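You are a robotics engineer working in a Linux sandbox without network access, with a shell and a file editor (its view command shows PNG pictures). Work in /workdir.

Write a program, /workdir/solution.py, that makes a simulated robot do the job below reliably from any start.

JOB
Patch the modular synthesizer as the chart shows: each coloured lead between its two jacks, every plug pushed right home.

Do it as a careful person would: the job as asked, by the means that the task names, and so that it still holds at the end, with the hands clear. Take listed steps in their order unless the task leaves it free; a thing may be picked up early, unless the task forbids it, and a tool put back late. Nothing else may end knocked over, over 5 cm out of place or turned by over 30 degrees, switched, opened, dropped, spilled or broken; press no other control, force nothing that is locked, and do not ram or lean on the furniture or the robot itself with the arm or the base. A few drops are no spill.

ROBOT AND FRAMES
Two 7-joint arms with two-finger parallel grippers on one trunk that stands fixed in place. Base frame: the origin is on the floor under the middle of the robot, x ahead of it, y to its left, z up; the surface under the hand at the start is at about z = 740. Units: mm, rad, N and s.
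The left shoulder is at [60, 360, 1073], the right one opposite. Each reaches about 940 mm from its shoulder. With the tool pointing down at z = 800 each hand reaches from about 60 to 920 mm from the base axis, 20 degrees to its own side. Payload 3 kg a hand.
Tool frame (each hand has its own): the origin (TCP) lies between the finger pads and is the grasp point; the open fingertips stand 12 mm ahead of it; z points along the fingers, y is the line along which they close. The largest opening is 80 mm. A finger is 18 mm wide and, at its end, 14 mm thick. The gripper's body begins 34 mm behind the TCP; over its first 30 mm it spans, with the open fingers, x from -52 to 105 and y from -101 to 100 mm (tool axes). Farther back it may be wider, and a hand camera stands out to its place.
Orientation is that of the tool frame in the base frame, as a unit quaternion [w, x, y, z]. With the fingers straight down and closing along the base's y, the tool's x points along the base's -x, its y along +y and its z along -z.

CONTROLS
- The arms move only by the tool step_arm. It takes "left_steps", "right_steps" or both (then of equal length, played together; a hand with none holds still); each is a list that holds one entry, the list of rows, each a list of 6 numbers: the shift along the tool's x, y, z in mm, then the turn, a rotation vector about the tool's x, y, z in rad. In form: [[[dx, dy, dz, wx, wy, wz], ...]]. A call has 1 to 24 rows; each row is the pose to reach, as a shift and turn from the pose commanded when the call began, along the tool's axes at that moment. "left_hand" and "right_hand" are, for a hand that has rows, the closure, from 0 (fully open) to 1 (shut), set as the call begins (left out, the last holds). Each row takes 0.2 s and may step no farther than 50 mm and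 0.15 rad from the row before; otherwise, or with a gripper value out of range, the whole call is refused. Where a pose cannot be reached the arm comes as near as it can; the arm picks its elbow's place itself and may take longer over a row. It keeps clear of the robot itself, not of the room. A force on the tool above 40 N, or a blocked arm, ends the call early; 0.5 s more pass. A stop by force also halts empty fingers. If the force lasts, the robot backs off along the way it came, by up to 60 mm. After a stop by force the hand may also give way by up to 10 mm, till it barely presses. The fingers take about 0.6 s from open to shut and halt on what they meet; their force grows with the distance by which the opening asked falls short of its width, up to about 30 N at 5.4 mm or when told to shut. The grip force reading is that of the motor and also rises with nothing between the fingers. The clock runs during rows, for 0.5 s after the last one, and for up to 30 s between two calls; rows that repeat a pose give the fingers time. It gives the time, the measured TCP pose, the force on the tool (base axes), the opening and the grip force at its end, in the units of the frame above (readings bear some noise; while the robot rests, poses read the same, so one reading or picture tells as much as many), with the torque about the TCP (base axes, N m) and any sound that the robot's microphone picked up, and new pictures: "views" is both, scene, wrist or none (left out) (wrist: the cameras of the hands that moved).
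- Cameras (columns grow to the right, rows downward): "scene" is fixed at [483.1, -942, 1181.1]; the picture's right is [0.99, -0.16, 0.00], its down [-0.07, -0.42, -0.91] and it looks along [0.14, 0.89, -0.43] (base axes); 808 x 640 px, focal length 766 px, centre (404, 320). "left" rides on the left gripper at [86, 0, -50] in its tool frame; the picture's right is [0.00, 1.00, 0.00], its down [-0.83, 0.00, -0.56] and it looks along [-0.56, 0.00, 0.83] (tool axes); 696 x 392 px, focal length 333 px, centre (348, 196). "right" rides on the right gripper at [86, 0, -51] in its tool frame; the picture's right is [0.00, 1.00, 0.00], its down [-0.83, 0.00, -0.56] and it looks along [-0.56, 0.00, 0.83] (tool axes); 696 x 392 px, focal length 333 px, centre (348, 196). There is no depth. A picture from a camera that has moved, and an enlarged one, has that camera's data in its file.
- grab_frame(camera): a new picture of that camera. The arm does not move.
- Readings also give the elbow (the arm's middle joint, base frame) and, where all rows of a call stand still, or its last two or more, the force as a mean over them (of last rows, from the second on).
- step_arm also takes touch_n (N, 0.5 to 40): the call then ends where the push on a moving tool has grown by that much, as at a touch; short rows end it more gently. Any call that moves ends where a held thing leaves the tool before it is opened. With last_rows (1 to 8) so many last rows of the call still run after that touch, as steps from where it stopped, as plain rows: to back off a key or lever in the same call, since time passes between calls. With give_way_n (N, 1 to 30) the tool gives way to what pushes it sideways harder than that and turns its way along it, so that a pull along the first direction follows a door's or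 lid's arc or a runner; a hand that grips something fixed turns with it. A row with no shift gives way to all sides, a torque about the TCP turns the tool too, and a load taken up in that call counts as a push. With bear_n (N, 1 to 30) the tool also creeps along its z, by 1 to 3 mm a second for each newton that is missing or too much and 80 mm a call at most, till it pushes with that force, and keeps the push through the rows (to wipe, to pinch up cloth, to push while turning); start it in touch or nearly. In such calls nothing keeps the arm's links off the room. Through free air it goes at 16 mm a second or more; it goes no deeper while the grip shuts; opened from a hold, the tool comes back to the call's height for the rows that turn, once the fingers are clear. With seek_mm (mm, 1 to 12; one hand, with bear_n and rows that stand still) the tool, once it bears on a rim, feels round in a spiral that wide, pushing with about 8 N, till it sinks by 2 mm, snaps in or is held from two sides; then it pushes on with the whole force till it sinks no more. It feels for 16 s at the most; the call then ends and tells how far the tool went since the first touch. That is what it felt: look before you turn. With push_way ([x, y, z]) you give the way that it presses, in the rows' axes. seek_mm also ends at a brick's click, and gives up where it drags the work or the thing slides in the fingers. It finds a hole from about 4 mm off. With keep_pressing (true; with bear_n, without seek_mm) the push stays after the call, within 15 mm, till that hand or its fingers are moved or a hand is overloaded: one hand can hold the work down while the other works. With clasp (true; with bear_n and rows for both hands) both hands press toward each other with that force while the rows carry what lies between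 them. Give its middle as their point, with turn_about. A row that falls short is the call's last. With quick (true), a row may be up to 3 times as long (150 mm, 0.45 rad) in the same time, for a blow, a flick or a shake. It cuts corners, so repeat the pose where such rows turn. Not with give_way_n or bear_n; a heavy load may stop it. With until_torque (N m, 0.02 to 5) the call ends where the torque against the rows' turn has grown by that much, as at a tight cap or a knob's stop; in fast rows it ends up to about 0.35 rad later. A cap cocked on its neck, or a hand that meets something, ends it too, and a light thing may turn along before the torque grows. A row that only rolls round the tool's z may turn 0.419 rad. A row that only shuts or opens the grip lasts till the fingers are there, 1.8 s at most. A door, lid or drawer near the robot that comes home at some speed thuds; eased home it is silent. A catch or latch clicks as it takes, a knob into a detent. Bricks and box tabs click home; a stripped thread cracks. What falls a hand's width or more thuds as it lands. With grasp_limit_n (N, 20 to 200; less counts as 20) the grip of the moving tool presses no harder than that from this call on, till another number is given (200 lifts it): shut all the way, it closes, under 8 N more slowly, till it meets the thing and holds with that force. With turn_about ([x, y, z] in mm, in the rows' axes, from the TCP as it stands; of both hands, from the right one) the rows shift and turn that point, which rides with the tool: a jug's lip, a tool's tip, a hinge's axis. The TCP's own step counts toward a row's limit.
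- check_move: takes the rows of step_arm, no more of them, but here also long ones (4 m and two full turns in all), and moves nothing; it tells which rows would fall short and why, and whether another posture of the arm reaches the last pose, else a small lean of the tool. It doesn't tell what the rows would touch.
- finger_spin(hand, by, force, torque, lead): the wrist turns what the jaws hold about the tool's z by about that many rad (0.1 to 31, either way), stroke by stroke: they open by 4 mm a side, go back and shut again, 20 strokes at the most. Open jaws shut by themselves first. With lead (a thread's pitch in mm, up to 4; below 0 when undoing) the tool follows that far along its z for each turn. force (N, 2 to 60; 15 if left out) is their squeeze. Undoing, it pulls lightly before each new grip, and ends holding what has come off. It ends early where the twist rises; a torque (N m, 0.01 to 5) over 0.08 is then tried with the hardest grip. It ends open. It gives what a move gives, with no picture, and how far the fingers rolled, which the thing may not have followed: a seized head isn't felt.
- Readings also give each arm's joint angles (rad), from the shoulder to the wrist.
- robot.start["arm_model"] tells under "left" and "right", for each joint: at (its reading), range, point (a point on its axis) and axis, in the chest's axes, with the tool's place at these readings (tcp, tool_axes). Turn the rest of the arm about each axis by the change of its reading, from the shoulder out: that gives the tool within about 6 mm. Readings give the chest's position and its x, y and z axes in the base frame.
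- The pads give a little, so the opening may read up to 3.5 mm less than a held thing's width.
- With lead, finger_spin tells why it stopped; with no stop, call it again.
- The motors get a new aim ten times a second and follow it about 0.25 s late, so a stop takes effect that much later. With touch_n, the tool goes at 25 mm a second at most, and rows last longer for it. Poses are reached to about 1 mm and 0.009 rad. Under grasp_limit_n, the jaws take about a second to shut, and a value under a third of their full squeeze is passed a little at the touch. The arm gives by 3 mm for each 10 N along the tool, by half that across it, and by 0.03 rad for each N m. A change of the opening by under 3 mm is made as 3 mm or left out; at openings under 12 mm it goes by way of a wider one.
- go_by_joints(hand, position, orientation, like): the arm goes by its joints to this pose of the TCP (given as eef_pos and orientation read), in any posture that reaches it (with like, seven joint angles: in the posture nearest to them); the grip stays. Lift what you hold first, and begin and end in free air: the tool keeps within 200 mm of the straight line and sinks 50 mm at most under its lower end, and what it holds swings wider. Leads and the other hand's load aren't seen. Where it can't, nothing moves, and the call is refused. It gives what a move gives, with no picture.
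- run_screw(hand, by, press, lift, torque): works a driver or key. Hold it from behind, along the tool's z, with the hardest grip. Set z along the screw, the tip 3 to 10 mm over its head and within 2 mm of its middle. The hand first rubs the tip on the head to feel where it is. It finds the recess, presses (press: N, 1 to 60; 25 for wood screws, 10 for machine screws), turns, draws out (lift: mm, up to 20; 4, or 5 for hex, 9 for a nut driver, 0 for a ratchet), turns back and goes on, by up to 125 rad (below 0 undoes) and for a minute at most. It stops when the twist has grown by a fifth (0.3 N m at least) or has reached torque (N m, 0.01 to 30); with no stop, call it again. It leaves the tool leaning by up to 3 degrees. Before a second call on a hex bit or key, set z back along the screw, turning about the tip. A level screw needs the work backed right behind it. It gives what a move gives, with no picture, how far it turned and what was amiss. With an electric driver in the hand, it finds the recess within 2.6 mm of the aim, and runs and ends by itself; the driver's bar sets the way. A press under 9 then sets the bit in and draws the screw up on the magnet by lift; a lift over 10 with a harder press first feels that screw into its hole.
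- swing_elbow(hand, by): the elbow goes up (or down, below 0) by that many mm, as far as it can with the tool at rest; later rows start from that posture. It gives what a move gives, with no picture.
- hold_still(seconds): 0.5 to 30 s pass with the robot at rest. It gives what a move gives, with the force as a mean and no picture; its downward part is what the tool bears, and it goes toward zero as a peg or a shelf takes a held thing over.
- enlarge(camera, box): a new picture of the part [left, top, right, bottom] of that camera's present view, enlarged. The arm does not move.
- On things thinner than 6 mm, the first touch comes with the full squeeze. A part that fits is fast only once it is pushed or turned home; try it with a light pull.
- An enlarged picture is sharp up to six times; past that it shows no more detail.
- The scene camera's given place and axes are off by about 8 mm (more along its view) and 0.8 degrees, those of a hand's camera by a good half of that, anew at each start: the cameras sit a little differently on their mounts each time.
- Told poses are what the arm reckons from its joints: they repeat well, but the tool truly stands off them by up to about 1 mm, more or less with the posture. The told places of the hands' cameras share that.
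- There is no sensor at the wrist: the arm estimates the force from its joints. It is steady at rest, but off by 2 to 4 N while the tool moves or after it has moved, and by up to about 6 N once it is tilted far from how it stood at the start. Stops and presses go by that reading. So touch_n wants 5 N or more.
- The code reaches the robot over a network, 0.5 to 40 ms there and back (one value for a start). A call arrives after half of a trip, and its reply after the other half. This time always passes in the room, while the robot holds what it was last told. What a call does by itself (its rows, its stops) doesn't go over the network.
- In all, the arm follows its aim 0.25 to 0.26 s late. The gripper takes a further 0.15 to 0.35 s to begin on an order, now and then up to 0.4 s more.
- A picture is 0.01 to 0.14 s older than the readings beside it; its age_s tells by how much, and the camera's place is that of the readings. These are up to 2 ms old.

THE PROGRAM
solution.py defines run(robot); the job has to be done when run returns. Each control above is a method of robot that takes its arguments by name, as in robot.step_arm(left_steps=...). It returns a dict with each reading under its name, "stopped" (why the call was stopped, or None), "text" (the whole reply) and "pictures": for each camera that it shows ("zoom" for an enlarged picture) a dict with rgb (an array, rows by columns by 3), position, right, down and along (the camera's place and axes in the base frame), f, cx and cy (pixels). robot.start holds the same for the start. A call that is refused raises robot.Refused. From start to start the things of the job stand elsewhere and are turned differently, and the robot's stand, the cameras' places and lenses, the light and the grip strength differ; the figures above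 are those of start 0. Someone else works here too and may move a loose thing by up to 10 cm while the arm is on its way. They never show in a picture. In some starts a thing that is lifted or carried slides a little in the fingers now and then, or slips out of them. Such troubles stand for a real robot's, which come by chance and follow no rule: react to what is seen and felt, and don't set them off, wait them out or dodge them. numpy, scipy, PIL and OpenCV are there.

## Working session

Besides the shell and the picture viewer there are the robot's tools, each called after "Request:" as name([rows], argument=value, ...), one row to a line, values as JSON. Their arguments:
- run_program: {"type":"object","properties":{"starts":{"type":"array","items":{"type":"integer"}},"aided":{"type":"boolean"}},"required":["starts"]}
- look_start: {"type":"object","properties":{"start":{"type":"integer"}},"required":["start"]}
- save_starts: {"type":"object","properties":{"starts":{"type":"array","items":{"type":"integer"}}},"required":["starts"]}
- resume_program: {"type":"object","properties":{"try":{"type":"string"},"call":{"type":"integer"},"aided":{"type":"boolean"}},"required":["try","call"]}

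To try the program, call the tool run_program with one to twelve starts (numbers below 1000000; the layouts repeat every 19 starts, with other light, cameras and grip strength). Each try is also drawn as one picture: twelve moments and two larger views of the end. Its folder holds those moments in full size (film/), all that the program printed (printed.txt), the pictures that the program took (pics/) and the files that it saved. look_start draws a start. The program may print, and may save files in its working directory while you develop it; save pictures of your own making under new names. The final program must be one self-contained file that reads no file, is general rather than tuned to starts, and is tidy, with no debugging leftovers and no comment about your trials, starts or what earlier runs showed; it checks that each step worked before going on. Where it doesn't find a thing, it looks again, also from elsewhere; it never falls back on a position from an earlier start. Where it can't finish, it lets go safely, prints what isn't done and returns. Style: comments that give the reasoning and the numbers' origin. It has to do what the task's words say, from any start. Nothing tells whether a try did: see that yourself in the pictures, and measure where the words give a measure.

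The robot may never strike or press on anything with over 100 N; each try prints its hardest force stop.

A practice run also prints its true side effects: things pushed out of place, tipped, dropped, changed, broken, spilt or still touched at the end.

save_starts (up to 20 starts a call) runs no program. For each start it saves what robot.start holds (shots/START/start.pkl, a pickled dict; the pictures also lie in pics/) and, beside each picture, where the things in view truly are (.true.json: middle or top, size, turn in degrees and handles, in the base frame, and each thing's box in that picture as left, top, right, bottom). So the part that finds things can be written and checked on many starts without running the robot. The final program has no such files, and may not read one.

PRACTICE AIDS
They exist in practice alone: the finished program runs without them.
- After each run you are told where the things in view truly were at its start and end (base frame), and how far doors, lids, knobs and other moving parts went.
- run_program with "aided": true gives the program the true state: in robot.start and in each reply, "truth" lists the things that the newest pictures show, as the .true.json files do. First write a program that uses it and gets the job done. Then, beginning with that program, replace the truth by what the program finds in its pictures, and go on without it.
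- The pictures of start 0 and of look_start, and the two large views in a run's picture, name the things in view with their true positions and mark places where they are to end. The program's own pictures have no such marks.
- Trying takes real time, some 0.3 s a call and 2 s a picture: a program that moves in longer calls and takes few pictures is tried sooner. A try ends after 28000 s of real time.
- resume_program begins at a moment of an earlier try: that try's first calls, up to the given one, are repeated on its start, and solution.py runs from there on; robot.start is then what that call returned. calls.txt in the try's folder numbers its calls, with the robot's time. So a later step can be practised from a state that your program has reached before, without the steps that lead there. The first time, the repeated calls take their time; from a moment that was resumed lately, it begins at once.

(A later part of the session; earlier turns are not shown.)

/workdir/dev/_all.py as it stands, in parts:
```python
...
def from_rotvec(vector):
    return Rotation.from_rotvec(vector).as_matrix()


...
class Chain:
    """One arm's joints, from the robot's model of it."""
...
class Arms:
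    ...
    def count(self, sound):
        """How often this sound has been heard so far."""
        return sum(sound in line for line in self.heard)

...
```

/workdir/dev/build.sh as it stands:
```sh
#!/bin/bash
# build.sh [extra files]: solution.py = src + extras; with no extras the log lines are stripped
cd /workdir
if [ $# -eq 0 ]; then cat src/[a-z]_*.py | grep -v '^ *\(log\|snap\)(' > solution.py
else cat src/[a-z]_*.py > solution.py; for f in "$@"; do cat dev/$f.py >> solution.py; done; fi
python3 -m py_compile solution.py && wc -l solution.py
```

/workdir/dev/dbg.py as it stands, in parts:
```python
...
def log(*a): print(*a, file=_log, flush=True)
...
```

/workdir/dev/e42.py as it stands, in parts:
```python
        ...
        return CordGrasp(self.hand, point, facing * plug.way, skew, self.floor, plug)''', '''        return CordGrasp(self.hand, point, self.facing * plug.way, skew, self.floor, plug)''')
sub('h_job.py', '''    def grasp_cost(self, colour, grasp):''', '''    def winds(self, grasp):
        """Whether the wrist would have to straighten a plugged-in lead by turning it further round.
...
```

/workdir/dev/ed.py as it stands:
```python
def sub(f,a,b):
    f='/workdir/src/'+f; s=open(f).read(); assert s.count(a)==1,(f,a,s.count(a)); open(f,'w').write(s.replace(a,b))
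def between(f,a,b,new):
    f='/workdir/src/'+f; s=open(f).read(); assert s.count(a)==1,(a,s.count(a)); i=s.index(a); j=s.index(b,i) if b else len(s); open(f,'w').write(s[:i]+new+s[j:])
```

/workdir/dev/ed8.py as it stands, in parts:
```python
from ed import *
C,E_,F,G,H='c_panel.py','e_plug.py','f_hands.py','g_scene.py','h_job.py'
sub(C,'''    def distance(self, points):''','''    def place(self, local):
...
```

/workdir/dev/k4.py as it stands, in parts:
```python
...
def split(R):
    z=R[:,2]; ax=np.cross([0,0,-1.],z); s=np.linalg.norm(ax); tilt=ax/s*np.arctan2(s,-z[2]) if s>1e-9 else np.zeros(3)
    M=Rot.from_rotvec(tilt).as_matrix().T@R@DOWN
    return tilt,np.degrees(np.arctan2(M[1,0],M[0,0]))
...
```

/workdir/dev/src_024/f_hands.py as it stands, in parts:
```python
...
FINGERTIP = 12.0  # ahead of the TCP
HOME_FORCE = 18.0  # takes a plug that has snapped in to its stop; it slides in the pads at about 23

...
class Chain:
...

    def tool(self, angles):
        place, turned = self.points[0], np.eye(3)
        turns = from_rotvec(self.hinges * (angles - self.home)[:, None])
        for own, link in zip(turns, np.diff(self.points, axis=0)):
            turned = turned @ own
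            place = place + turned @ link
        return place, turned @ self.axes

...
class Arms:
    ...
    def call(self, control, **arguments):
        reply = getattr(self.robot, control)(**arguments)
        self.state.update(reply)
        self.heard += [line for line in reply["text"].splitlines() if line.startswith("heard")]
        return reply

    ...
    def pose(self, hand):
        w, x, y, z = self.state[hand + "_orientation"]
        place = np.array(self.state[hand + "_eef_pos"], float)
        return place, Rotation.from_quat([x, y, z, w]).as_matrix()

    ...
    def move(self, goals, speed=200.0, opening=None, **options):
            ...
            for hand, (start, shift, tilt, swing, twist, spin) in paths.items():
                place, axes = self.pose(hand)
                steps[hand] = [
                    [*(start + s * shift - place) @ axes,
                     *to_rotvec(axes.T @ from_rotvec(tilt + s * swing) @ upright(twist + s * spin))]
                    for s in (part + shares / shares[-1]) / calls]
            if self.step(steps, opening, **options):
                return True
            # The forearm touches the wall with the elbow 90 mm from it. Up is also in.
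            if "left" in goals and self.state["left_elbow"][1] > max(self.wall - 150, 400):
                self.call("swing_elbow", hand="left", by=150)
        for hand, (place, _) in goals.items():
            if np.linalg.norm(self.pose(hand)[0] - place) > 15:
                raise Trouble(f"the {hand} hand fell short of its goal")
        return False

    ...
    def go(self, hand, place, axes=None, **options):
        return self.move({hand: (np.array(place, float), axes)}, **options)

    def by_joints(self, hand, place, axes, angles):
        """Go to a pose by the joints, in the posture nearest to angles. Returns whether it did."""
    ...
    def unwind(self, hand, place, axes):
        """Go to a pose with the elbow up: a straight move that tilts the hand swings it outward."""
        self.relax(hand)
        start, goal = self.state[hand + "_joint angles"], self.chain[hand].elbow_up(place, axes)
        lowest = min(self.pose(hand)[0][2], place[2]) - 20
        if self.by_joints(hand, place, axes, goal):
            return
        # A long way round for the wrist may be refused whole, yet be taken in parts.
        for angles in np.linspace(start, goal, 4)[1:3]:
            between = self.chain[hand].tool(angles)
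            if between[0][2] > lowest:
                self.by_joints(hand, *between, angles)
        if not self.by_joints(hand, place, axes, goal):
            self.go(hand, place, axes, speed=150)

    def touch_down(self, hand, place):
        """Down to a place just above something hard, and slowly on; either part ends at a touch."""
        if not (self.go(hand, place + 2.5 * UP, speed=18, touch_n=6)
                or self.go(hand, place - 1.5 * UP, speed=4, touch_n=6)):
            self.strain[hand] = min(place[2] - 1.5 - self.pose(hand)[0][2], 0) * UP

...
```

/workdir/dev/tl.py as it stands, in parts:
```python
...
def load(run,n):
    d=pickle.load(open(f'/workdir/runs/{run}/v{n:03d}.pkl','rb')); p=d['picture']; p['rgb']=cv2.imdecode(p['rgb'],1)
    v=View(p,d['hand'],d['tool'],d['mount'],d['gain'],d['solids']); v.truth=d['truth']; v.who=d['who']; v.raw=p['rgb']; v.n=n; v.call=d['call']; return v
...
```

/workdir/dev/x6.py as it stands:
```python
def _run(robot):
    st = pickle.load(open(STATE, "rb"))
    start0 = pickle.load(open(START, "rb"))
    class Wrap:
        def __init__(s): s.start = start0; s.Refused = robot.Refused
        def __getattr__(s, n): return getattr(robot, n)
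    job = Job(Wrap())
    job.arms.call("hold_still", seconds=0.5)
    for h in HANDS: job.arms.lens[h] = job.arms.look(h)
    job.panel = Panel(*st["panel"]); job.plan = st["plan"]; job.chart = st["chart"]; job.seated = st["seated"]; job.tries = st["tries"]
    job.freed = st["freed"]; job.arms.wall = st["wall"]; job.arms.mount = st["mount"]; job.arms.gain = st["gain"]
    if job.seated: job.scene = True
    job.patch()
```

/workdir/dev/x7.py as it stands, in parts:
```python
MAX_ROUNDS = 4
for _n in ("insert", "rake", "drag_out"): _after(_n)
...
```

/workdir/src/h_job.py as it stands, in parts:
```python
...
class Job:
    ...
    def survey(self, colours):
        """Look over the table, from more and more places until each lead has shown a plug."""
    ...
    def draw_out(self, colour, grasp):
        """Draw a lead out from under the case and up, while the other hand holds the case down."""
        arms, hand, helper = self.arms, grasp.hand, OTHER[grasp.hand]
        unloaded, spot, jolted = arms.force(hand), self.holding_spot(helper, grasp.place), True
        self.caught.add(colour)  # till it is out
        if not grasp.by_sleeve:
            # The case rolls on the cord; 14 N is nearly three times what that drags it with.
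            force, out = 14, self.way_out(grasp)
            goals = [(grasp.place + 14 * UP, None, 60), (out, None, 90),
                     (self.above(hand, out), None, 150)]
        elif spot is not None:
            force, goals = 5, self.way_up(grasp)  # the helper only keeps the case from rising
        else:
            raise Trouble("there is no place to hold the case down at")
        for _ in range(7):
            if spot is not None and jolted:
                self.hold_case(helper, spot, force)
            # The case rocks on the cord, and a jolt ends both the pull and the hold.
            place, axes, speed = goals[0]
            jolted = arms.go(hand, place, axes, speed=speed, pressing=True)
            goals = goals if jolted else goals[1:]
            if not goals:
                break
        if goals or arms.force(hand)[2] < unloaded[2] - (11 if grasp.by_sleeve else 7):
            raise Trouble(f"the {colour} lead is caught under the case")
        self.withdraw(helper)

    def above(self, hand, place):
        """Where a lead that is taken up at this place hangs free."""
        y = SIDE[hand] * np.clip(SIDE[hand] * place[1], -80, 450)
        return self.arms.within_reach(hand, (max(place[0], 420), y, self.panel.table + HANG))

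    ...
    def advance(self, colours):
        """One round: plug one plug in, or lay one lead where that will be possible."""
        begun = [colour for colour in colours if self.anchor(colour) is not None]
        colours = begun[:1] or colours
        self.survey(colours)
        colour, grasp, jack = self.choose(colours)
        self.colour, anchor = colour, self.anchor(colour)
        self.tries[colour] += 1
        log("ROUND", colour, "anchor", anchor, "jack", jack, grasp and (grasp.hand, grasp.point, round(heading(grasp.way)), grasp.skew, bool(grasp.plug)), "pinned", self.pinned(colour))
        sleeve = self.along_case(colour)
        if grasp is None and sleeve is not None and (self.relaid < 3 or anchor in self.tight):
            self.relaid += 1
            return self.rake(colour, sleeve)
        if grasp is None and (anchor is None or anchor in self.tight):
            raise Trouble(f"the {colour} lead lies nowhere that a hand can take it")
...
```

```bash
cd /workdir; sed -n '585,672p' runs/024_start28/log.txt | grep -v " v[0-9]" | grep " L \|round\|ROUND\|NOTE" | cut -c1-200; grep WALL runs/024_start*/log.txt; echo; sed -n '/== round 1 /,/hand_over/p' runs/024_start38/log.txt | grep -v " v[0-9]" | sed 's/q=\[[^]]*\]//' | cut -c1-330
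```

```text
    c509 t=875.2 look_from L p=[ 597.8  259.2 1051.1] F=[ 2.4 -0.6 -2.8] op=0.0 q=[ 0.2  0.4 -0.   1.5  0.1  1.8  0.1] ey=328 {'left_hand': 1.0, 'right_hand': 1.0}  
ROUND yellow anchor None jack 2 ('right', array([506.9,  44.7, 745.8]), -128, 0, True) pinned False
    c512 t=880.0 unwind L p=[ 430.2  440.4 1149.8] F=[ 0.7  0.1 -1.1] op=0.0 q=[-0.5 -0.5  0.2  2.3  0.1  1.5 -0.3] ey=309 {'hand': 'left'}  
    c526 t=906.4 hand_over L p=[ 417.2   94.9 1164.9] F=[ 1.3 -1.2 -2.1] op=32.0 q=[-0.3 -0.7  0.6  2.5  1.3  1.4  1.3] ey=272 {'left_hand': 0.6}  
    c528 t=908.6 hand_over L p=[ 617.5   97.4 1165.3] F=[ 0.8 -1.1 -4.1] op=32.0 q=[-0.5  0.1  0.7  1.9  0.9  1.1  1.4] ey=348 {'left_hand': 0.6}  
    c530 t=910.7 hand_over L p=[ 517.6   34.7 1147.2] F=[ 1.9 -1.8 -2.5] op=32.0 q=[-0.4 -0.2  0.8  2.2  1.2  1.1  1.4] ey=298   
    c531 t=912.4 hand_over L p=[ 517.2   20.  1111.5] F=[ 0.9 -1.2 -2.8] op=32.0 q=[-0.4 -0.2  0.9  2.2  1.2  1.   1.3] ey=305   
    c532 t=914.0 hand_over L p=[ 518.2   17.8 1103.5] F=[ 1.  -2.2 -2.2] op=32.0 q=[-0.4 -0.1  0.9  2.2  1.2  0.9  1.3] ey=307 {'touch_n': 8}  
    c533 t=915.5 hand_over L p=[ 517.9   17.8 1103.5] F=[-1.6 -1.9 -2.8] op=10.1 q=[-0.4 -0.1  0.9  2.2  1.2  0.9  1.3] ey=307 {'left_hand': 1.0}  
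    c537 t=925.9 trail L p=[ 527.8  133.8 1096.6] F=[ 1.8 -1.4 -2.2] op=10.0 q=[-0.4 -0.3  0.7  2.3  0.9  1.  -0.4] ey=306   
    c538 t=929.9 trail L p=[ 539.5  249.4 1091.1] F=[ 1.5 -1.6 -1.7] op=10.0 q=[-0.4 -0.3  0.5  2.3  0.5  1.  -2.1] ey=320   
    c539 t=933.9 trail L p=[ 549.5  365.9 1084.9] F=[ 0.8 -0.9 -2.1] op=9.9 q=[ 0.4 -0.3 -0.4  2.3 -0.1  0.9 -3.6] ey=398   
    c540 t=935.6 trail L p=[ 557.1  359.3 1024.8] F=[1.5 0.  0.2] op=9.9 q=[ 0.6 -0.2 -0.6  2.4 -0.   0.8 -3.6] ey=395   
    c541 t=938.4 trail L p=[643.1 290.  916. ] F=[ 1.9 -0.5 -1. ] op=9.9 q=[ 2.3 -0.5 -2.2  2.2 -0.5  0.6 -3.2] ey=453   
    c542 t=940.1 insert L p=[704.3 240.3 902.2] F=[-0.6 -0.6 -1.8] op=9.9 q=[ 2.5 -0.7 -2.3  1.9 -0.7  0.7 -3.1] ey=451   
    c544 t=942.8 insert L p=[705.  241.2 848.4] F=[ 0.7 -1.5 -0.1] op=9.9 q=[ 2.5 -0.8 -2.3  1.9 -0.8  0.7 -3. ] ey=462   
    c546 t=944.5 insert L p=[703.2 240.9 833.6] F=[ 0.6 -0.1 -1. ] op=9.9 q=[ 2.5 -0.9 -2.3  1.9 -0.9  0.7 -2.9] ey=470   
    c547 t=953.1 insert L p=[702.7 240.  822.3] F=[ 2.3 -0.6  0.4] op=10.4 q=[ 2.5 -0.9 -2.3  1.9 -1.   0.7 -2.9] ey=472 {'bear_n': 12, 'seek_mm': 4} ['the left tool went since the first touch: [-1.1,
    c549 t=954.4 press L p=[702.7 240.  822.3] F=[-0.2  0.7  6.3] op=10.4 q=[ 2.5 -0.9 -2.3  1.9 -1.   0.7 -2.9] ey=472   
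    c550 t=955.3 press L p=[702.7 240.  822.2] F=[ 0.3  0.6 11.6] op=10.4 q=[ 2.5 -0.9 -2.3  1.9 -1.   0.7 -2.9] ey=472   
    c551 t=956.2 press L p=[702.7 240.  822. ] F=[-0.7  1.2 14.9] op=10.4 q=[ 2.5 -0.9 -2.3  1.9 -1.   0.7 -2.9] ey=472   
    c552 t=957.2 press L p=[702.6 240.  821.8] F=[ 1.1  1.1 16.4] op=10.4 q=[ 2.5 -0.9 -2.3  1.9 -1.   0.7 -2.9] ey=472   
    c553 t=958.1 press L p=[703.  240.3 820.1] F=[ 1.9  0.6 16. ] op=10.4 q=[ 2.5 -0.9 -2.3  1.9 -1.   0.7 -2.9] ey=472   
    c554 t=959.0 press L p=[702.9 240.3 818.3] F=[ 2.2 -1.4 14. ] op=10.4 q=[ 2.5 -0.9 -2.3  1.9 -1.   0.7 -2.9] ey=473  ['heard: snap'] 
    c555 t=960.0 press L p=[702.9 240.2 817.7] F=[ 2.9  0.8 15.6] op=10.4 q=[ 2.5 -0.9 -2.3  1.8 -1.   0.7 -2.9] ey=473   
    c556 t=960.9 press L p=[702.9 240.3 817.7] F=[ 1.1 -0.2 19.3] op=10.4 q=[ 2.5 -0.9 -2.3  1.8 -1.   0.7 -2.9] ey=473   
    c557 t=961.9 relax L p=[703.2 240.2 817.7] F=[ 3.  -1.1 -1.2] op=10.4 q=[ 2.5 -0.9 -2.3  1.8 -1.   0.7 -2.9] ey=473   
    c558 t=963.2 insert L p=[703.1 240.2 817.8] F=[ 2.5 -1.2 -1.7] op=19.4 q=[ 2.5 -0.9 -2.3  1.8 -1.   0.7 -2.9] ey=473 {'left_hand': 0.76}  
NOTE pressed True
    c559 t=964.7 rise L p=[703.2 240.1 862.5] F=[ 1.7 -0.2 -0.2] op=19.4 q=[ 2.5 -0.8 -2.2  1.9 -0.9  0.8 -2.9] ey=474   
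    c560 t=966.7 rise L p=[703.1 240.2 987.4] F=[ 0.7  0.5 -1.5] op=19.4 q=[ 2.3 -0.7 -2.   1.8 -0.7  0.9 -3. ] ey=470   
== round 11 after call 561, real 2566 s, cpu 74 s, seated [1, 2, 5, 6, 8, 10, 11, 12, 15]
    c562 t=970.7 look_from L p=[ 649.7  249.8 1018.7] F=[ 1.2 -1.4 -1.5] op=0.0 q=[ 2.5 -0.5 -2.2  1.7 -0.3  1.3 -1.4] ey=420 {'left_hand': 1.0, 'right_hand': 1.0}  
    c563 t=974.6 look_from L p=[ 597.3  260.  1049.9] F=[ 3.  -0.2 -0.3] op=0.0 q=[ 2.6 -0.6 -2.2  1.5 -0.3  1.8  0.4] ey=424 {'left_hand': 1.0, 'right_hand': 1.0}  
ROUND yellow anchor 2 jack None ('left', array([531.7, 324.4, 745.5]), 148, 0, True) pinned False
    c567 t=981.5 pick L p=[532.1 324.1 942. ] F=[ 2.1 -0.4 -1.2] op=0.0 q=[ 1.9  0.1 -1.8  2.5  0.1  0.7 -0.6] ey=325   
    c568 t=983.3 aim L p=[512.7 294.6 822.2] F=[ 3.  -0.1 -1.3] op=20.0 q=[ 2.3 -0.4 -2.3  2.5 -0.7  0.5  0.1] ey=444 {'left_hand': 0.74}  
    c570 t=984.7 aim L p=[550.  354.6 822.3] F=[ 0.8  0.1 -0.9] op=20.0 q=[ 2.3 -0.5 -2.3  2.4 -0.7  0.5 -0.1] ey=471 {'left_hand': 0.74}  
    c572 t=986.9 straddle L p=[531.2 324.3 797.4] F=[ 1.6 -1.5  0.1] op=20.0 q=[ 2.4 -0.5 -2.4  2.4 -0.8  0.5  0.1] ey=465 {'left_hand': 0.74}  
    c573 t=988.3 straddle L p=[531.4 325.7 766.9] F=[ 3.1 -1.4 -1.6] op=20.0 q=[ 2.4 -0.6 -2.4  2.4 -1.   0.5  0.2] ey=484   
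    c574 t=990.0 touch_down L p=[531.3 325.4 755.1] F=[ 2.9 -0.1 -0.2] op=20.0 q=[ 2.3 -0.7 -2.4  2.4 -1.1  0.5  0.3] ey=496 {'touch_n': 6}  
    c575 t=991.3 touch_down L p=[531.3 324.6 755.1] F=[ 0.4 -0.1 -0.9] op=20.0 q=[ 2.7 -0.5 -2.8  2.4 -0.7  0.3  0. ] ey=424 {'hand': 'left', 'by': 150}  
    c576 t=993.6 touch_down L p=[530.5 325.6 752.5] F=[ 3.   0.2 -1.5] op=20.0 q=[ 2.5 -0.6 -2.6  2.4 -0.9  0.4  0.1] ey=458 {'touch_n': 6}  stopped in row 8 (left hand): the force on the tool changed
    c577 t=995.2 pick L p=[530.5 325.6 752.6] F=[ 2.8  0.3 -1.5] op=10.4 q=[ 2.5 -0.6 -2.6  2.4 -0.9  0.4  0.1] ey=457 {'left_hand': 1.0}  
    c578 t=997.0 drag_out L p=[531.2 325.2 806.9] F=[ 1.2  0.7 -2. ] op=10.4 q=[ 2.3 -0.5 -2.3  2.4 -0.8  0.5  0.1] ey=472   
    c579 t=999.6 put_down L p=[518.9 160.7 805.5] F=[ 1.9  0.  -2.1] op=10.4 q=[ 2.6 -0.6 -2.2  2.3 -0.9  0.6  1.4] ey=430   
    c580 t=1002.5 put_down L p=[519.8 161.4 757. ] F=[ 2.  -1.7 -0.1] op=10.4 q=[ 2.6 -0.8 -2.3  2.2 -1.2  0.6  1.6] ey=449 {'touch_n': 6}  
    c581 t=1003.9 put_down L p=[519.8 161.4 757. ] F=[ 1.9 -1.7  0. ] op=30.4 q=[ 2.6 -0.8 -2.3  2.2 -1.2  0.6  1.6] ey=449 {'left_hand': 0.62}  
    c582 t=1006.0 put_down L p=[519.  160.8 959.5] F=[ 1.2 -0.5 -0.5] op=30.4 q=[ 2.  -0.5 -1.6  2.3 -0.7  0.9  1.3] ey=465   
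== round 12 after call 582, real 2638 s, cpu 77 s, seated [1, 2, 5, 6, 8, 10, 11, 12, 15]
    c583 t=1008.4 look_from L p=[ 597.5  259.9 1050.5] F=[ 2.1 -1.8 -0.6] op=0.0 q=[ 2.4 -0.8 -1.9  1.5 -0.5  1.9  0.6] ey=473 {'left_hand': 1.0, 'right_hand': 1.0}  
runs/024_start15/log.txt:WALL 644.0
runs/024_start16/log.txt:WALL 542.0
runs/024_start18/log.txt:WALL 592.0
runs/024_start21/log.txt:WALL 590.0
runs/024_start26/log.txt:WALL 642.0
runs/024_start28/log.txt:WALL 642.0
runs/024_start31/log.txt:WALL 540.0
runs/024_start36/log.txt:WALL 540.0
runs/024_start4/log.txt:WALL 592.0
runs/024_start48/log.txt:WALL 594.0

== round 1 after call 25, real 58 s, cpu 9 s, seated []
    c26 t=34.1 look_from L p=[ 560.4  260.7 1049.5] F=[-1.   0.2  1.2] op=0.0  ey=375 {'left_hand': 1.0, 'right_hand': 1.0}  
    c26 t=34.1 look_from R p=[ 561.2 -261.4 1050.6] F=[-0.7  1.1 -0.6] op=0.0  ey=-376 {'left_hand': 1.0, 'right_hand': 1.0}  
ROUND green anchor None jack 1 ('right', array([ 524.7, -172.9,  746. ]), 171, 0, True) pinned True
    c29 t=40.8 unwind L p=[ 429.9  420.5 1149.9] F=[ 0.9 -1.2 -0.7] op=0.0  ey=308 {'hand': 'left'}  
    c30 t=42.7 pick R p=[ 524.4 -172.1  943.6] F=[ 1.8 -0.2  1.1] op=0.0  ey=-334   
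    c31 t=44.5 aim R p=[ 519.8 -208.5  821.8] F=[0.9 1.3 0.5] op=20.0  ey=-364 {'right_hand': 0.74}  
    c33 t=45.8 aim R p=[ 530.5 -137.4  822. ] F=[ 1.  -0.3  0.8] op=20.0  ey=-339 {'right_hand': 0.74}  
    aimed (array([ 524.2, -172.5,  746.6]), array([-56.2,   9.5,   0.6]), 0.97, False)
    c35 t=48.1 straddle R p=[ 523.3 -173.4  797.6] F=[0.1 0.7 0.9] op=20.0  ey=-350 {'right_hand': 0.74}  
    c36 t=49.5 straddle R p=[ 523.8 -171.5  767.7] F=[ 1.5 -0.3  1.9] op=20.0  ey=-348   
    c37 t=51.2 touch_down R p=[ 523.7 -172.6  754.7] F=[1.3 0.2 2.1] op=20.0  ey=-345 {'touch_n': 6}  
    c38 t=53.1 touch_down R p=[ 523.6 -172.8  752.3] F=[ 0.4 -0.1  4.7] op=20.2  ey=-344 {'touch_n': 6}  
    c39 t=54.0 relax R p=[ 523.6 -172.8  752.4] F=[1.  0.2 2.1] op=20.0  ey=-345   
    c40 t=55.4 pick R p=[ 523.5 -172.8  752.4] F=[1.1 0.1 1.9] op=10.1  ey=-345 {'right_hand': 1.0}  
    c41 t=58.9 hold_case L p=[668.8  65.8 954.2] F=[-0.1  1.   0.2] op=14.0  ey=320 {'left_hand': 0.82}  
    c42 t=61.4 hold_case L p=[671.1  67.9 816.5] F=[-0.3 -0.3  2.1] op=14.0  ey=309   
    c43 t=62.9 touch_down L p=[670.1  67.4 807.8] F=[-0.1  0.   1.1] op=14.0  ey=307 {'touch_n': 6}  
    c44 t=65.1 touch_down L p=[670.   67.4 804.6] F=[-1.2  0.2  5.2] op=14.0  ey=306 {'touch_n': 6}  
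    c45 t=66.0 press L p=[671.1  67.4 804.8] F=[-1.8  0.3 12. ] op=14.0  ey=309   
    c46 t=66.9 press L p=[671.1  67.4 804.7] F=[-2.4  1.  13.9] op=14.0  ey=309   
    c47 t=67.9 press L p=[671.   67.4 804.7] F=[-0.5  0.5 14.8] op=14.0  ey=309   
    c48 t=68.8 press L p=[671.1  67.4 804.5] F=[-1.8  1.3 18.5] op=14.0  ey=309   
    c49 t=70.1 draw_out R p=[ 524.3 -172.   767. ] F=[-0.1 -1.5  1.2] op=10.1  ey=-347   
    c50 t=74.1 draw_out R p=[ 266.4 -129.1  765.2] F=[0.8 0.2 0.7] op=10.1  ey=-269   
    c51 t=77.2 draw_out R p=[ 395.9 -128.6 1036.4] F=[1.  0.7 0.5] op=10.1  ey=-318   stopped in row 13 (left hand): the force on the tool passed its limit at 58 N (the readings are from after the stop); the commande
    c52 t=78.2 relax L p=[673.7  66.9 814. ] F=[-0.1 -1.  -0.2] op=14.0  ey=309   
    c53 t=78.9 hold_case L p=[670.   67.3 816.4] F=[ 0.5 -0.7 -0.3] op=14.0  ey=310   
    c54 t=80.4 touch_down L p=[670.3  67.3 806.9] F=[0.3 0.1 2.8] op=14.0  ey=309 {'touch_n': 6}  
    c55 t=82.4 touch_down L p=[670.2  67.1 804.9] F=[-0.2 -0.2  5.2] op=14.0  ey=308 {'touch_n': 6}  
    c56 t=83.3 press L p=[670.3  66.5 804.6] F=[-2.3  0.5 10.9] op=13.9  ey=308   
    c57 t=84.2 press L p=[670.5  66.9 804.8] F=[-0.9  1.  12.8] op=13.9  ey=308   
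    c58 t=85.2 press L p=[670.6  66.9 804.7] F=[-1.1 -0.7 14.6] op=13.9  ey=308   
    c59 t=86.5 draw_out R p=[ 419.7 -129.6 1085.6] F=[1.7 0.  0.3] op=10.1  ey=-319   
    c60 t=87.4 relax L p=[670.5  66.7 805.3] F=[ 0.5 -0.5  2.8] op=14.0  ey=308   
    c61 t=88.5 withdraw L p=[670.5  66.7 805.3] F=[ 0.2 -0.4  1.6] op=20.0  ey=308 {'left_hand': 0.75}  
    c62 t=90.3 withdraw L p=[670.3  66.6 853.9] F=[ 1.3 -0.6 -1.2] op=20.0  ey=312   
    c63 t=92.0 withdraw L p=[ 670.    67.9 1001.1] F=[ 0.6 -0.7 -0.5] op=20.0  ey=321   
    c64 t=94.5 unwind L p=[ 429.9  420.2 1149.9] F=[ 0.7 -0.6 -0.1] op=20.0  ey=307 {'hand': 'left'}  
    c65 t=98.5 unwind R p=[ 476.6   -5.6 1089.6] F=[-1.5  0.5  0.4] op=10.1  ey=-332 {'hand': 'right'}  
    c66 t=102.4 hand_over L p=[ 375.6   95.1 1166.9] F=[-0.9  2.2  1.7] op=32.0  ey=257 {'left_hand': 0.6}  
```

```bash
cd /workdir/dev; cat > t26.py <<'E'
from tl import *
import re
start=pickle.load(open('/workdir/shots/0/start.pkl','rb'))
ch=Chain(start,'left'); print(ch.points, ch.hinges, ch.limits, ch.home)
def elbow(ch,angles):
    place, turned = ch.points[0], np.eye(3)
    turns = from_rotvec(ch.hinges * (angles - ch.home)[:, None])
    for own, link in list(zip(turns, np.diff(ch.points, axis=0)))[:3]:
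        turned = turned @ own; place = place + turned @ link
    return place
for f in sorted(glob.glob('/workdir/runs/02[0-4]_start*/log.txt')):
    t=open(f).read(); w=re.search(r'WALL ([\d.]+)',t); w=float(w[1]) if w else np.nan
    out=[]
    for H in 'LR':
        Q=[(int(m[1]),m[2],np.array(m[3].split(),float),float(m[4]),m[5]) for m in re.finditer(r'c(\d+) t=[\d.]+ (\w+) '+H+r' p=.*? q=\[([^]]*)\] ey=(-?\d+)(.*)',t)]
        if not Q: continue
        fl=[q[0] for q in Q if abs(q[2][2])>1.7]
        s=f'{H} flipped calls {len(fl)}'
        if H=='L':
            worst=max((max(elbow(ch,a)[1] for a in np.linspace(p[2],q[2],11)),q[0],q[1]) for p,q in zip(Q,Q[1:]) if q[1]=='unwind')
            s+=f' max ey {max(q[3] for q in Q):.0f} unwind path {worst[0]:.0f} c{worst[1]}'
        out.append(s)
    print(f.split('/')[3],'wall',w,*out,'blocked',t.count('arm was blocked'))
E
python3 t26.py
```

```text
[[  60.   359.9 1072.9]
 [  60.   359.9 1072.9]
 [  96.8  354.6 1386.7]
 [ 176.2  334.5 1377.1]
 [ 537.5  242.1 1253.9]
 [ 537.5  242.1 1253.9]
 [ 622.7  220.  1146.9]
 [ 622.6  220.  1046.9]] [[ 0.    0.   -1.  ]
 [ 0.14  0.99  0.  ]
 [-0.12  0.02 -0.99]
 [ 0.24  0.97 -0.01]
 [-0.83  0.22  0.51]
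 [ 0.25  0.97 -0.  ]
 [ 0.    0.    1.  ]] [[-2.86 -1.73 -2.86  0.1  -2.86 -0.58 -3.65]
 [ 2.86  1.73  2.86  3.04  2.86  3.12  2.08]] [ 0.14  0.12  0.11  1.98 -0.01  1.04  0.25]
020_start1 wall 642.0 L flipped calls 0 max ey 447 unwind path 394 c696 R flipped calls 0 blocked 0
020_start11 wall nan L flipped calls 9 max ey 448 unwind path 449 c643 R flipped calls 3 blocked 15
020_start13 wall 640.0 L flipped calls 0 max ey 442 unwind path 385 c758 R flipped calls 0 blocked 0
020_start19 wall 592.0 L flipped calls 65 max ey 440 unwind path 391 c435 R flipped calls 19 blocked 0
020_start21 wall nan L flipped calls 30 max ey 443 unwind path 379 c451 R flipped calls 0 blocked 0
020_start25 wall 592.0 L flipped calls 0 max ey 386 unwind path 365 c215 R flipped calls 0 blocked 0
020_start29 wall 594.0 L flipped calls 0 max ey 431 unwind path 388 c171 R flipped calls 0 blocked 0
020_start33 wall 542.0 L flipped calls 0 max ey 397 unwind path 376 c690 R flipped calls 0 blocked 0
020_start4 wall nan L flipped calls 0 max ey 459 unwind path 383 c145 R flipped calls 0 blocked 0
020_start7 wall 640.0 L flipped calls 0 max ey 451 unwind path 389 c29 R flipped calls 0 blocked 0
020_start8 wall 542.0 L flipped calls 0 max ey 400 unwind path 361 c81 R flipped calls 0 blocked 0
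020_start9 wall 644.0 L flipped calls 0 max ey 440 unwind path 375 c635 R flipped calls 0 blocked 0
021_start29 wall nan L flipped calls 0 max ey 379 unwind path 374 c50 R flipped calls 0 blocked 0
022_start19 wall nan L flipped calls 0 max ey 422 unwind path 371 c166 R flipped calls 0 blocked 0
023_start29 wall nan L flipped calls 0 max ey 372 unwind path 369 c24 R flipped calls 0 blocked 0
024_start11 wall nan L flipped calls 0 max ey 429 unwind path 372 c946 R flipped calls 0 blocked 0
024_start15 wall 644.0 L flipped calls 0 max ey 451 unwind path 397 c735 R flipped calls 0 blocked 0
024_start16 wall 542.0 L flipped calls 0 max ey 394 unwind path 370 c29 R flipped calls 0 blocked 0
024_start18 wall 592.0 L flipped calls 0 max ey 443 unwind path 370 c741 R flipped calls 0 blocked 0
024_start21 wall 590.0 L flipped calls 0 max ey 414 unwind path 395 c735 R flipped calls 0 blocked 0
024_start26 wall 642.0 L flipped calls 0 max ey 450 unwind path 392 c765 R flipped calls 0 blocked 0
024_start28 wall 642.0 L flipped calls 33 max ey 531 unwind path 535 c588 R flipped calls 0 blocked 4
024_start31 wall 540.0 L flipped calls 0 max ey 384 unwind path 357 c29 R flipped calls 0 blocked 0
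024_start36 wall 540.0 L flipped calls 0 max ey 386 unwind path 357 c237 R flipped calls 0 blocked 0
024_start38 wall nan L flipped calls 18 max ey 394 unwind path 391 c772 R flipped calls 24 blocked 0
024_start4 wall 592.0 L flipped calls 0 max ey 441 unwind path 395 c724 R flipped calls 0 blocked 0
024_start48 wall 594.0 L flipped calls 0 max ey 425 unwind path 377 c161 R flipped calls 0 blocked 0
```

```bash
cd /workdir/dev; cat > ed9.py <<'E'
from ed import *
sub('f_hands.py','''    def tool(self, angles):
        place, turned = self.points[0], np.eye(3)
        turns = from_rotvec(self.hinges * (angles - self.home)[:, None])
        for own, link in zip(turns, np.diff(self.points, axis=0)):
''','''    def tool(self, angles, joints=7):
        """The tool's place and axes. After 3 joints, the place is the elbow's."""
        place, turned = self.points[0], np.eye(3)
        turns = from_rotvec(self.hinges * (angles - self.home)[:, None])
        for own, link in zip(turns[:joints], np.diff(self.points, axis=0)):
''')
sub('f_hands.py','''        lowest = min(self.pose(hand)[0][2], place[2]) - 20
        if self.by_joints(hand, place, axes, goal):
            return
''','''        lowest = min(self.pose(hand)[0][2], place[2]) - 20
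        elbow_y = [self.chain[hand].tool(angles, 3)[0][1] for angles in np.linspace(start, goal, 9)]
        if max(elbow_y) > max(self.wall - ELBOW_ROOM, elbow_y[0] + 20, elbow_y[-1] + 20):
            self.go(hand, place, axes, speed=150)
            return
        if self.by_joints(hand, place, axes, goal):
            return
''')
sub('f_hands.py','''    def touch_down(self''','''    def roll_back(self):
        """Turn the left shoulder back if a straight move has rolled it over.

        Its first and third joints line up when the upper arm is upright, so there they can turn
        against each other without swinging the elbow out to the wall.
        """
        chain = self.chain["left"]
        rolled = self.state["left_joint angles"][0] - chain.home[0]
        for roll in (rolled, 0.0) if rolled > 1.3 else ():
            angles = chain.home + [roll, -chain.home[1], -roll, 0, 0, 0, 0]
            self.by_joints("left", *chain.tool(angles), angles)

    def touch_down(self''')
sub('f_hands.py','''            # The forearm touches the wall with the elbow 90 mm from it. Up is also in.
            if "left" in goals and self.state["left_elbow"][1] > max(self.wall - 150, 400):
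                self.call("swing_elbow", hand="left", by=150)
''','''            if "left" in goals and self.state["left_elbow"][1] > max(self.wall - ELBOW_ROOM, 400):
                self.call("swing_elbow", hand="left", by=150)  # up is also in
''')
sub('f_hands.py','''HOME_FORCE =''','''ELBOW_ROOM = 150.0  # to be kept from the wall: the arm is up to 110 mm thick on that side of it
HOME_FORCE =''')
sub('h_job.py','''        self.survey(colours)
        colour, grasp''','''        self.survey(colours)
        self.arms.roll_back()
        colour, grasp''')
sub('h_job.py','(self.above(hand, out), None, 150)]','(self.above(hand, out), None, 100)]')
E
python3 ed9.py; cd ..; sed -i 's/^MAX_ROUNDS = 4/MAX_ROUNDS = 1/' dev/x6.py; dev/build.sh dbg x6 x7
```

```text
2039 solution.py
```

Request:
resume_program(try="024_start28", call=582)

```text
start 28: the program ran to its end; ended at 1345 s after 194 calls; force stops 0; side effects: none; picture: runs/037_start28/film.png
truly, at the start (base frame, mm): blue patch lead middle [580.0, 396.0, 745.0]; blue plug middle [501.0, 457.0, 746.0], turned 64.0 degrees; blue plug middle [484.0, 423.0, 746.0], turned 64.0 degrees; yellow patch lead middle [676.0, 452.0, 743.0]; yellow plug middle [576.0, 443.0, 746.0], turned 106.0 degrees; yellow plug middle [587.0, 406.0, 746.0], turned 106.0 degrees; purple patch lead middle [650.0, 284.0, 743.0]; purple plug middle [561.0, 292.0, 746.0], turned 77.0 degrees; purple plug middle [552.0, 255.0, 746.0], turned 77.0 degrees; green patch lead middle [599.0, -161.0, 743.0]; green plug middle [500.0, -145.0, 746.0], turned 91.0 degrees; green plug middle [501.0, -183.0, 746.0], turned 91.0 degrees; orange patch lead middle [604.0, -280.0, 743.0]; orange plug middle [510.0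, -245.0, 746.0], turned 81.0 degrees; orange plug middle [504.0, -282.0, 746.0], turned 80.0 degrees; red patch lead middle [614.0, -349.0, 743.0]
truly, at the end (base frame, mm): blue patch lead middle [609.0, -85.0, 809.0]; blue plug middle [635.0, -61.0, 804.0], turned -45.0 degrees; blue plug middle [627.0, -128.0, 804.0], turned -106.0 degrees; yellow patch lead middle [654.0, 220.0, 840.0]; yellow plug middle [704.0, 240.0, 803.0], turned 65.0 degrees; yellow plug middle [697.0, 172.0, 803.0], turned -55.0 degrees; purple patch lead middle [641.0, 30.0, 817.0]; purple plug middle [646.0, 41.0, 803.0], turned -27.0 degrees; purple plug middle [639.0, -27.0, 803.0], turned -124.0 degrees; green patch lead middle [673.0, 139.0, 820.0]; green plug middle [665.0, 210.0, 803.0], turned -67.0 degrees; green plug middle [653.0, 108.0, 803.0], turned -117.0 degrees; orange patch lead middle [652.0, -7.0, 832.0]; orange plug middle [667.0, -98.0, 803.0], turned 69.0 degrees; orange plug middle [686.0, 70.0, 803.0], turned 173.0 degrees; red patch lead middle [635.0, 54.0, 825.0]
/workdir/runs/024_start28/state0582.pkl
seated 12
```

```bash
cd /workdir; grep -v " v[0-9]" runs/037_start28/log.txt | head -14 | cut -c1-220; ALL=1 python3 dev/sum.py 037_start28 | cut -c1-200; cat dev/x6.py | tail -3; cat dev/x2.py
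```

```text
== round 1 after call 3, real 4 s, cpu 2 s, seated [1, 2, 5, 6, 8, 10, 11, 12, 15]
    c4 t=1009.6 look_from L p=[ 596.6  260.1 1051.3] F=[ 2.4 -0.6 -0.6] op=0.0 q=[ 2.4 -0.8 -1.9  1.5 -0.5  1.9  0.6] ey=472 {'left_hand': 1.0, 'right_hand': 1.0}  
    c4 t=1009.6 look_from R p=[ 596.9 -261.1 1049.8] F=[ 1.  -0.9 -0.2] op=0.0 q=[-0.2  0.4  0.5  1.5 -0.   1.8  0.3] ey=-370 {'left_hand': 1.0, 'right_hand': 1.0}  
    c7 t=1014.5 roll_back L p=[390.1 300.3 895.9] F=[ 4.2 -1.2 -0.8] op=0.0 q=[ 2.2  0.  -2.1  2.5  0.   1.1  0.1] ey=346 {'hand': 'left'}  
    c8 t=1018.8 roll_back L p=[390.2 299.7 896. ] F=[ 3.2 -1.2  0.2] op=0.0 q=[ 2.2  0.  -2.1  2.5  0.   1.1  0.1] ey=346 {'hand': 'left'}  
ROUND yellow anchor 2 jack 3 ('right', array([508.8, 152.4, 745.8]), -151, 0, True) pinned False
    c9 t=1023.9 unwind L p=[ 429.8  440.1 1150.4] F=[ 2.3 -0.4 -0.6] op=0.0 q=[-0.5 -0.5  0.2  2.3  0.1  1.5 -0.3] ey=309 {'hand': 'left'}  
    c10 t=1027.1 pick R p=[508.6 151.9 942. ] F=[ 1.8 -0.5  0.2] op=0.0 q=[ 0.4  0.6  0.6  1.6 -0.4  1.   0.6] ey=-231   
    c11 t=1028.8 aim R p=[525.7 122.6 822.1] F=[-0.7 -0.9 -0.4] op=20.0 q=[ 0.4  0.8  0.5  1.7 -0.5  0.8  0.6] ey=-224 {'right_hand': 0.74}  
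    c13 t=1030.2 aim R p=[491.4 183.1 822.8] F=[-0.4 -1.  -0.1] op=20.0 q=[ 0.5  0.8  0.5  1.6 -0.5  0.8  0.7] ey=-194 {'right_hand': 0.74}  
    aimed (array([510.1, 151.3, 746.6]), array([-49.7, -27.9,   1.1]), 1.0, False)
    c15 t=1032.6 straddle R p=[509.3 150.8 796.8] F=[ 1.2  0.6 -0.8] op=20.0 q=[ 0.4  0.9  0.5  1.6 -0.5  0.8  0.6] ey=-206 {'right_hand': 0.74}  
    c16 t=1033.9 straddle R p=[509.8 151.2 767.7] F=[ 0.4 -0.5  1.3] op=20.0 q=[ 0.5  0.9  0.5  1.6 -0.5  0.7  0.7] ey=-199   
    c17 t=1035.7 touch_down R p=[509.8 150.7 754.2] F=[-1.2 -0.3  0.2] op=20.0 q=[ 0.5  0.9  0.4  1.6 -0.5  0.7  0.7] ey=-196 {'touch_n': 6}  
#### 037_start28
r1 c3 yellow a2 j3 R 508 152 745 -151 0 plug  [in F 4.29] ok
r2 c53 orange a- j- R 573 -296 742 -13 0 cord 
r3 c76 orange a- j13 L 450 -65 745 64 0 plug  [in F 2.71] ok
r4 c128 orange a13 j7 L 479 -55 745 -161 0 plug  [in F 2.06] ok
END seated [1, 2, 3, 5, 6, 7, 8, 10, 11, 12, 13, 15] real 10
    job.freed = st["freed"]; job.arms.wall = st["wall"]; job.arms.mount = st["mount"]; job.arms.gain = st["gain"]
    if job.seated: job.scene = True
    job.patch()
for _n in ("insert",): _after(_n)
MAX_ROUNDS = 24
```

```bash
cd /workdir/dev; cat > ed9.py <<'E'
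from ed import *
between('f_hands.py','''        chain = self.chain["left"]
        rolled''','''    def touch_down(self''','''        roll = self.state["left_joint angles"][0]
        if roll < 1.5:
            return
        # Both postures have the fingers pointing down, over 300 mm above the table.
        for angles in np.array([(roll, 0, 0.2 - roll, 1.9, 0, 1.24, 0.25),
                                (0.1, 0.15, 0.1, 1.9, 0, 1.09, 0.25)]):
            self.by_joints("left", *self.chain["left"].tool(angles), angles)

''')
E
python3 ed9.py; python3 - <<'E'
from tl import *
for s in (0,9,11):
    ch=Chain(pickle.load(open(f'/workdir/shots/{s}/start.pkl','rb')),'left')
    for a in np.array([(2.3, 0, 0.2 - 2.3, 1.9, 0, 1.24, 0.25),(0.1, 0.15, 0.1, 1.9, 0, 1.09, 0.25)]): print(s, ch.tool(a)[0], ch.tool(a)[1][:,2], ch.tool(a,3)[0])
E
cd ..; dev/build.sh dbg x2; rm -rf dev/src_038; cp -r src dev/src_038; df -h /workdir | tail -1
```

```text
0 [ 609.58  248.59 1135.99] [ 0. -0. -1.] [ 140.77  343.51 1388.94]
0 [ 644.11  242.08 1062.78] [-0.   -0.02 -1.  ] [ 186.93  338.85 1373.12]
9 [ 609.58  248.74 1136.11] [ 0. -0. -1.] [ 140.8   343.68 1389.08]
9 [ 643.99  242.32 1062.94] [-0.   -0.02 -1.  ] [ 186.82  339.07 1373.27]
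11 [ 609.79  248.45 1136.12] [ 0. -0. -1.] [ 140.96  343.51 1389.11]
11 [ 644.25  242.07 1062.95] [-0.   -0.02 -1.  ] [ 187.03  338.93 1373.3 ]
2011 solution.py
/dev/vda        252G  8.1G   74G  10% /
```

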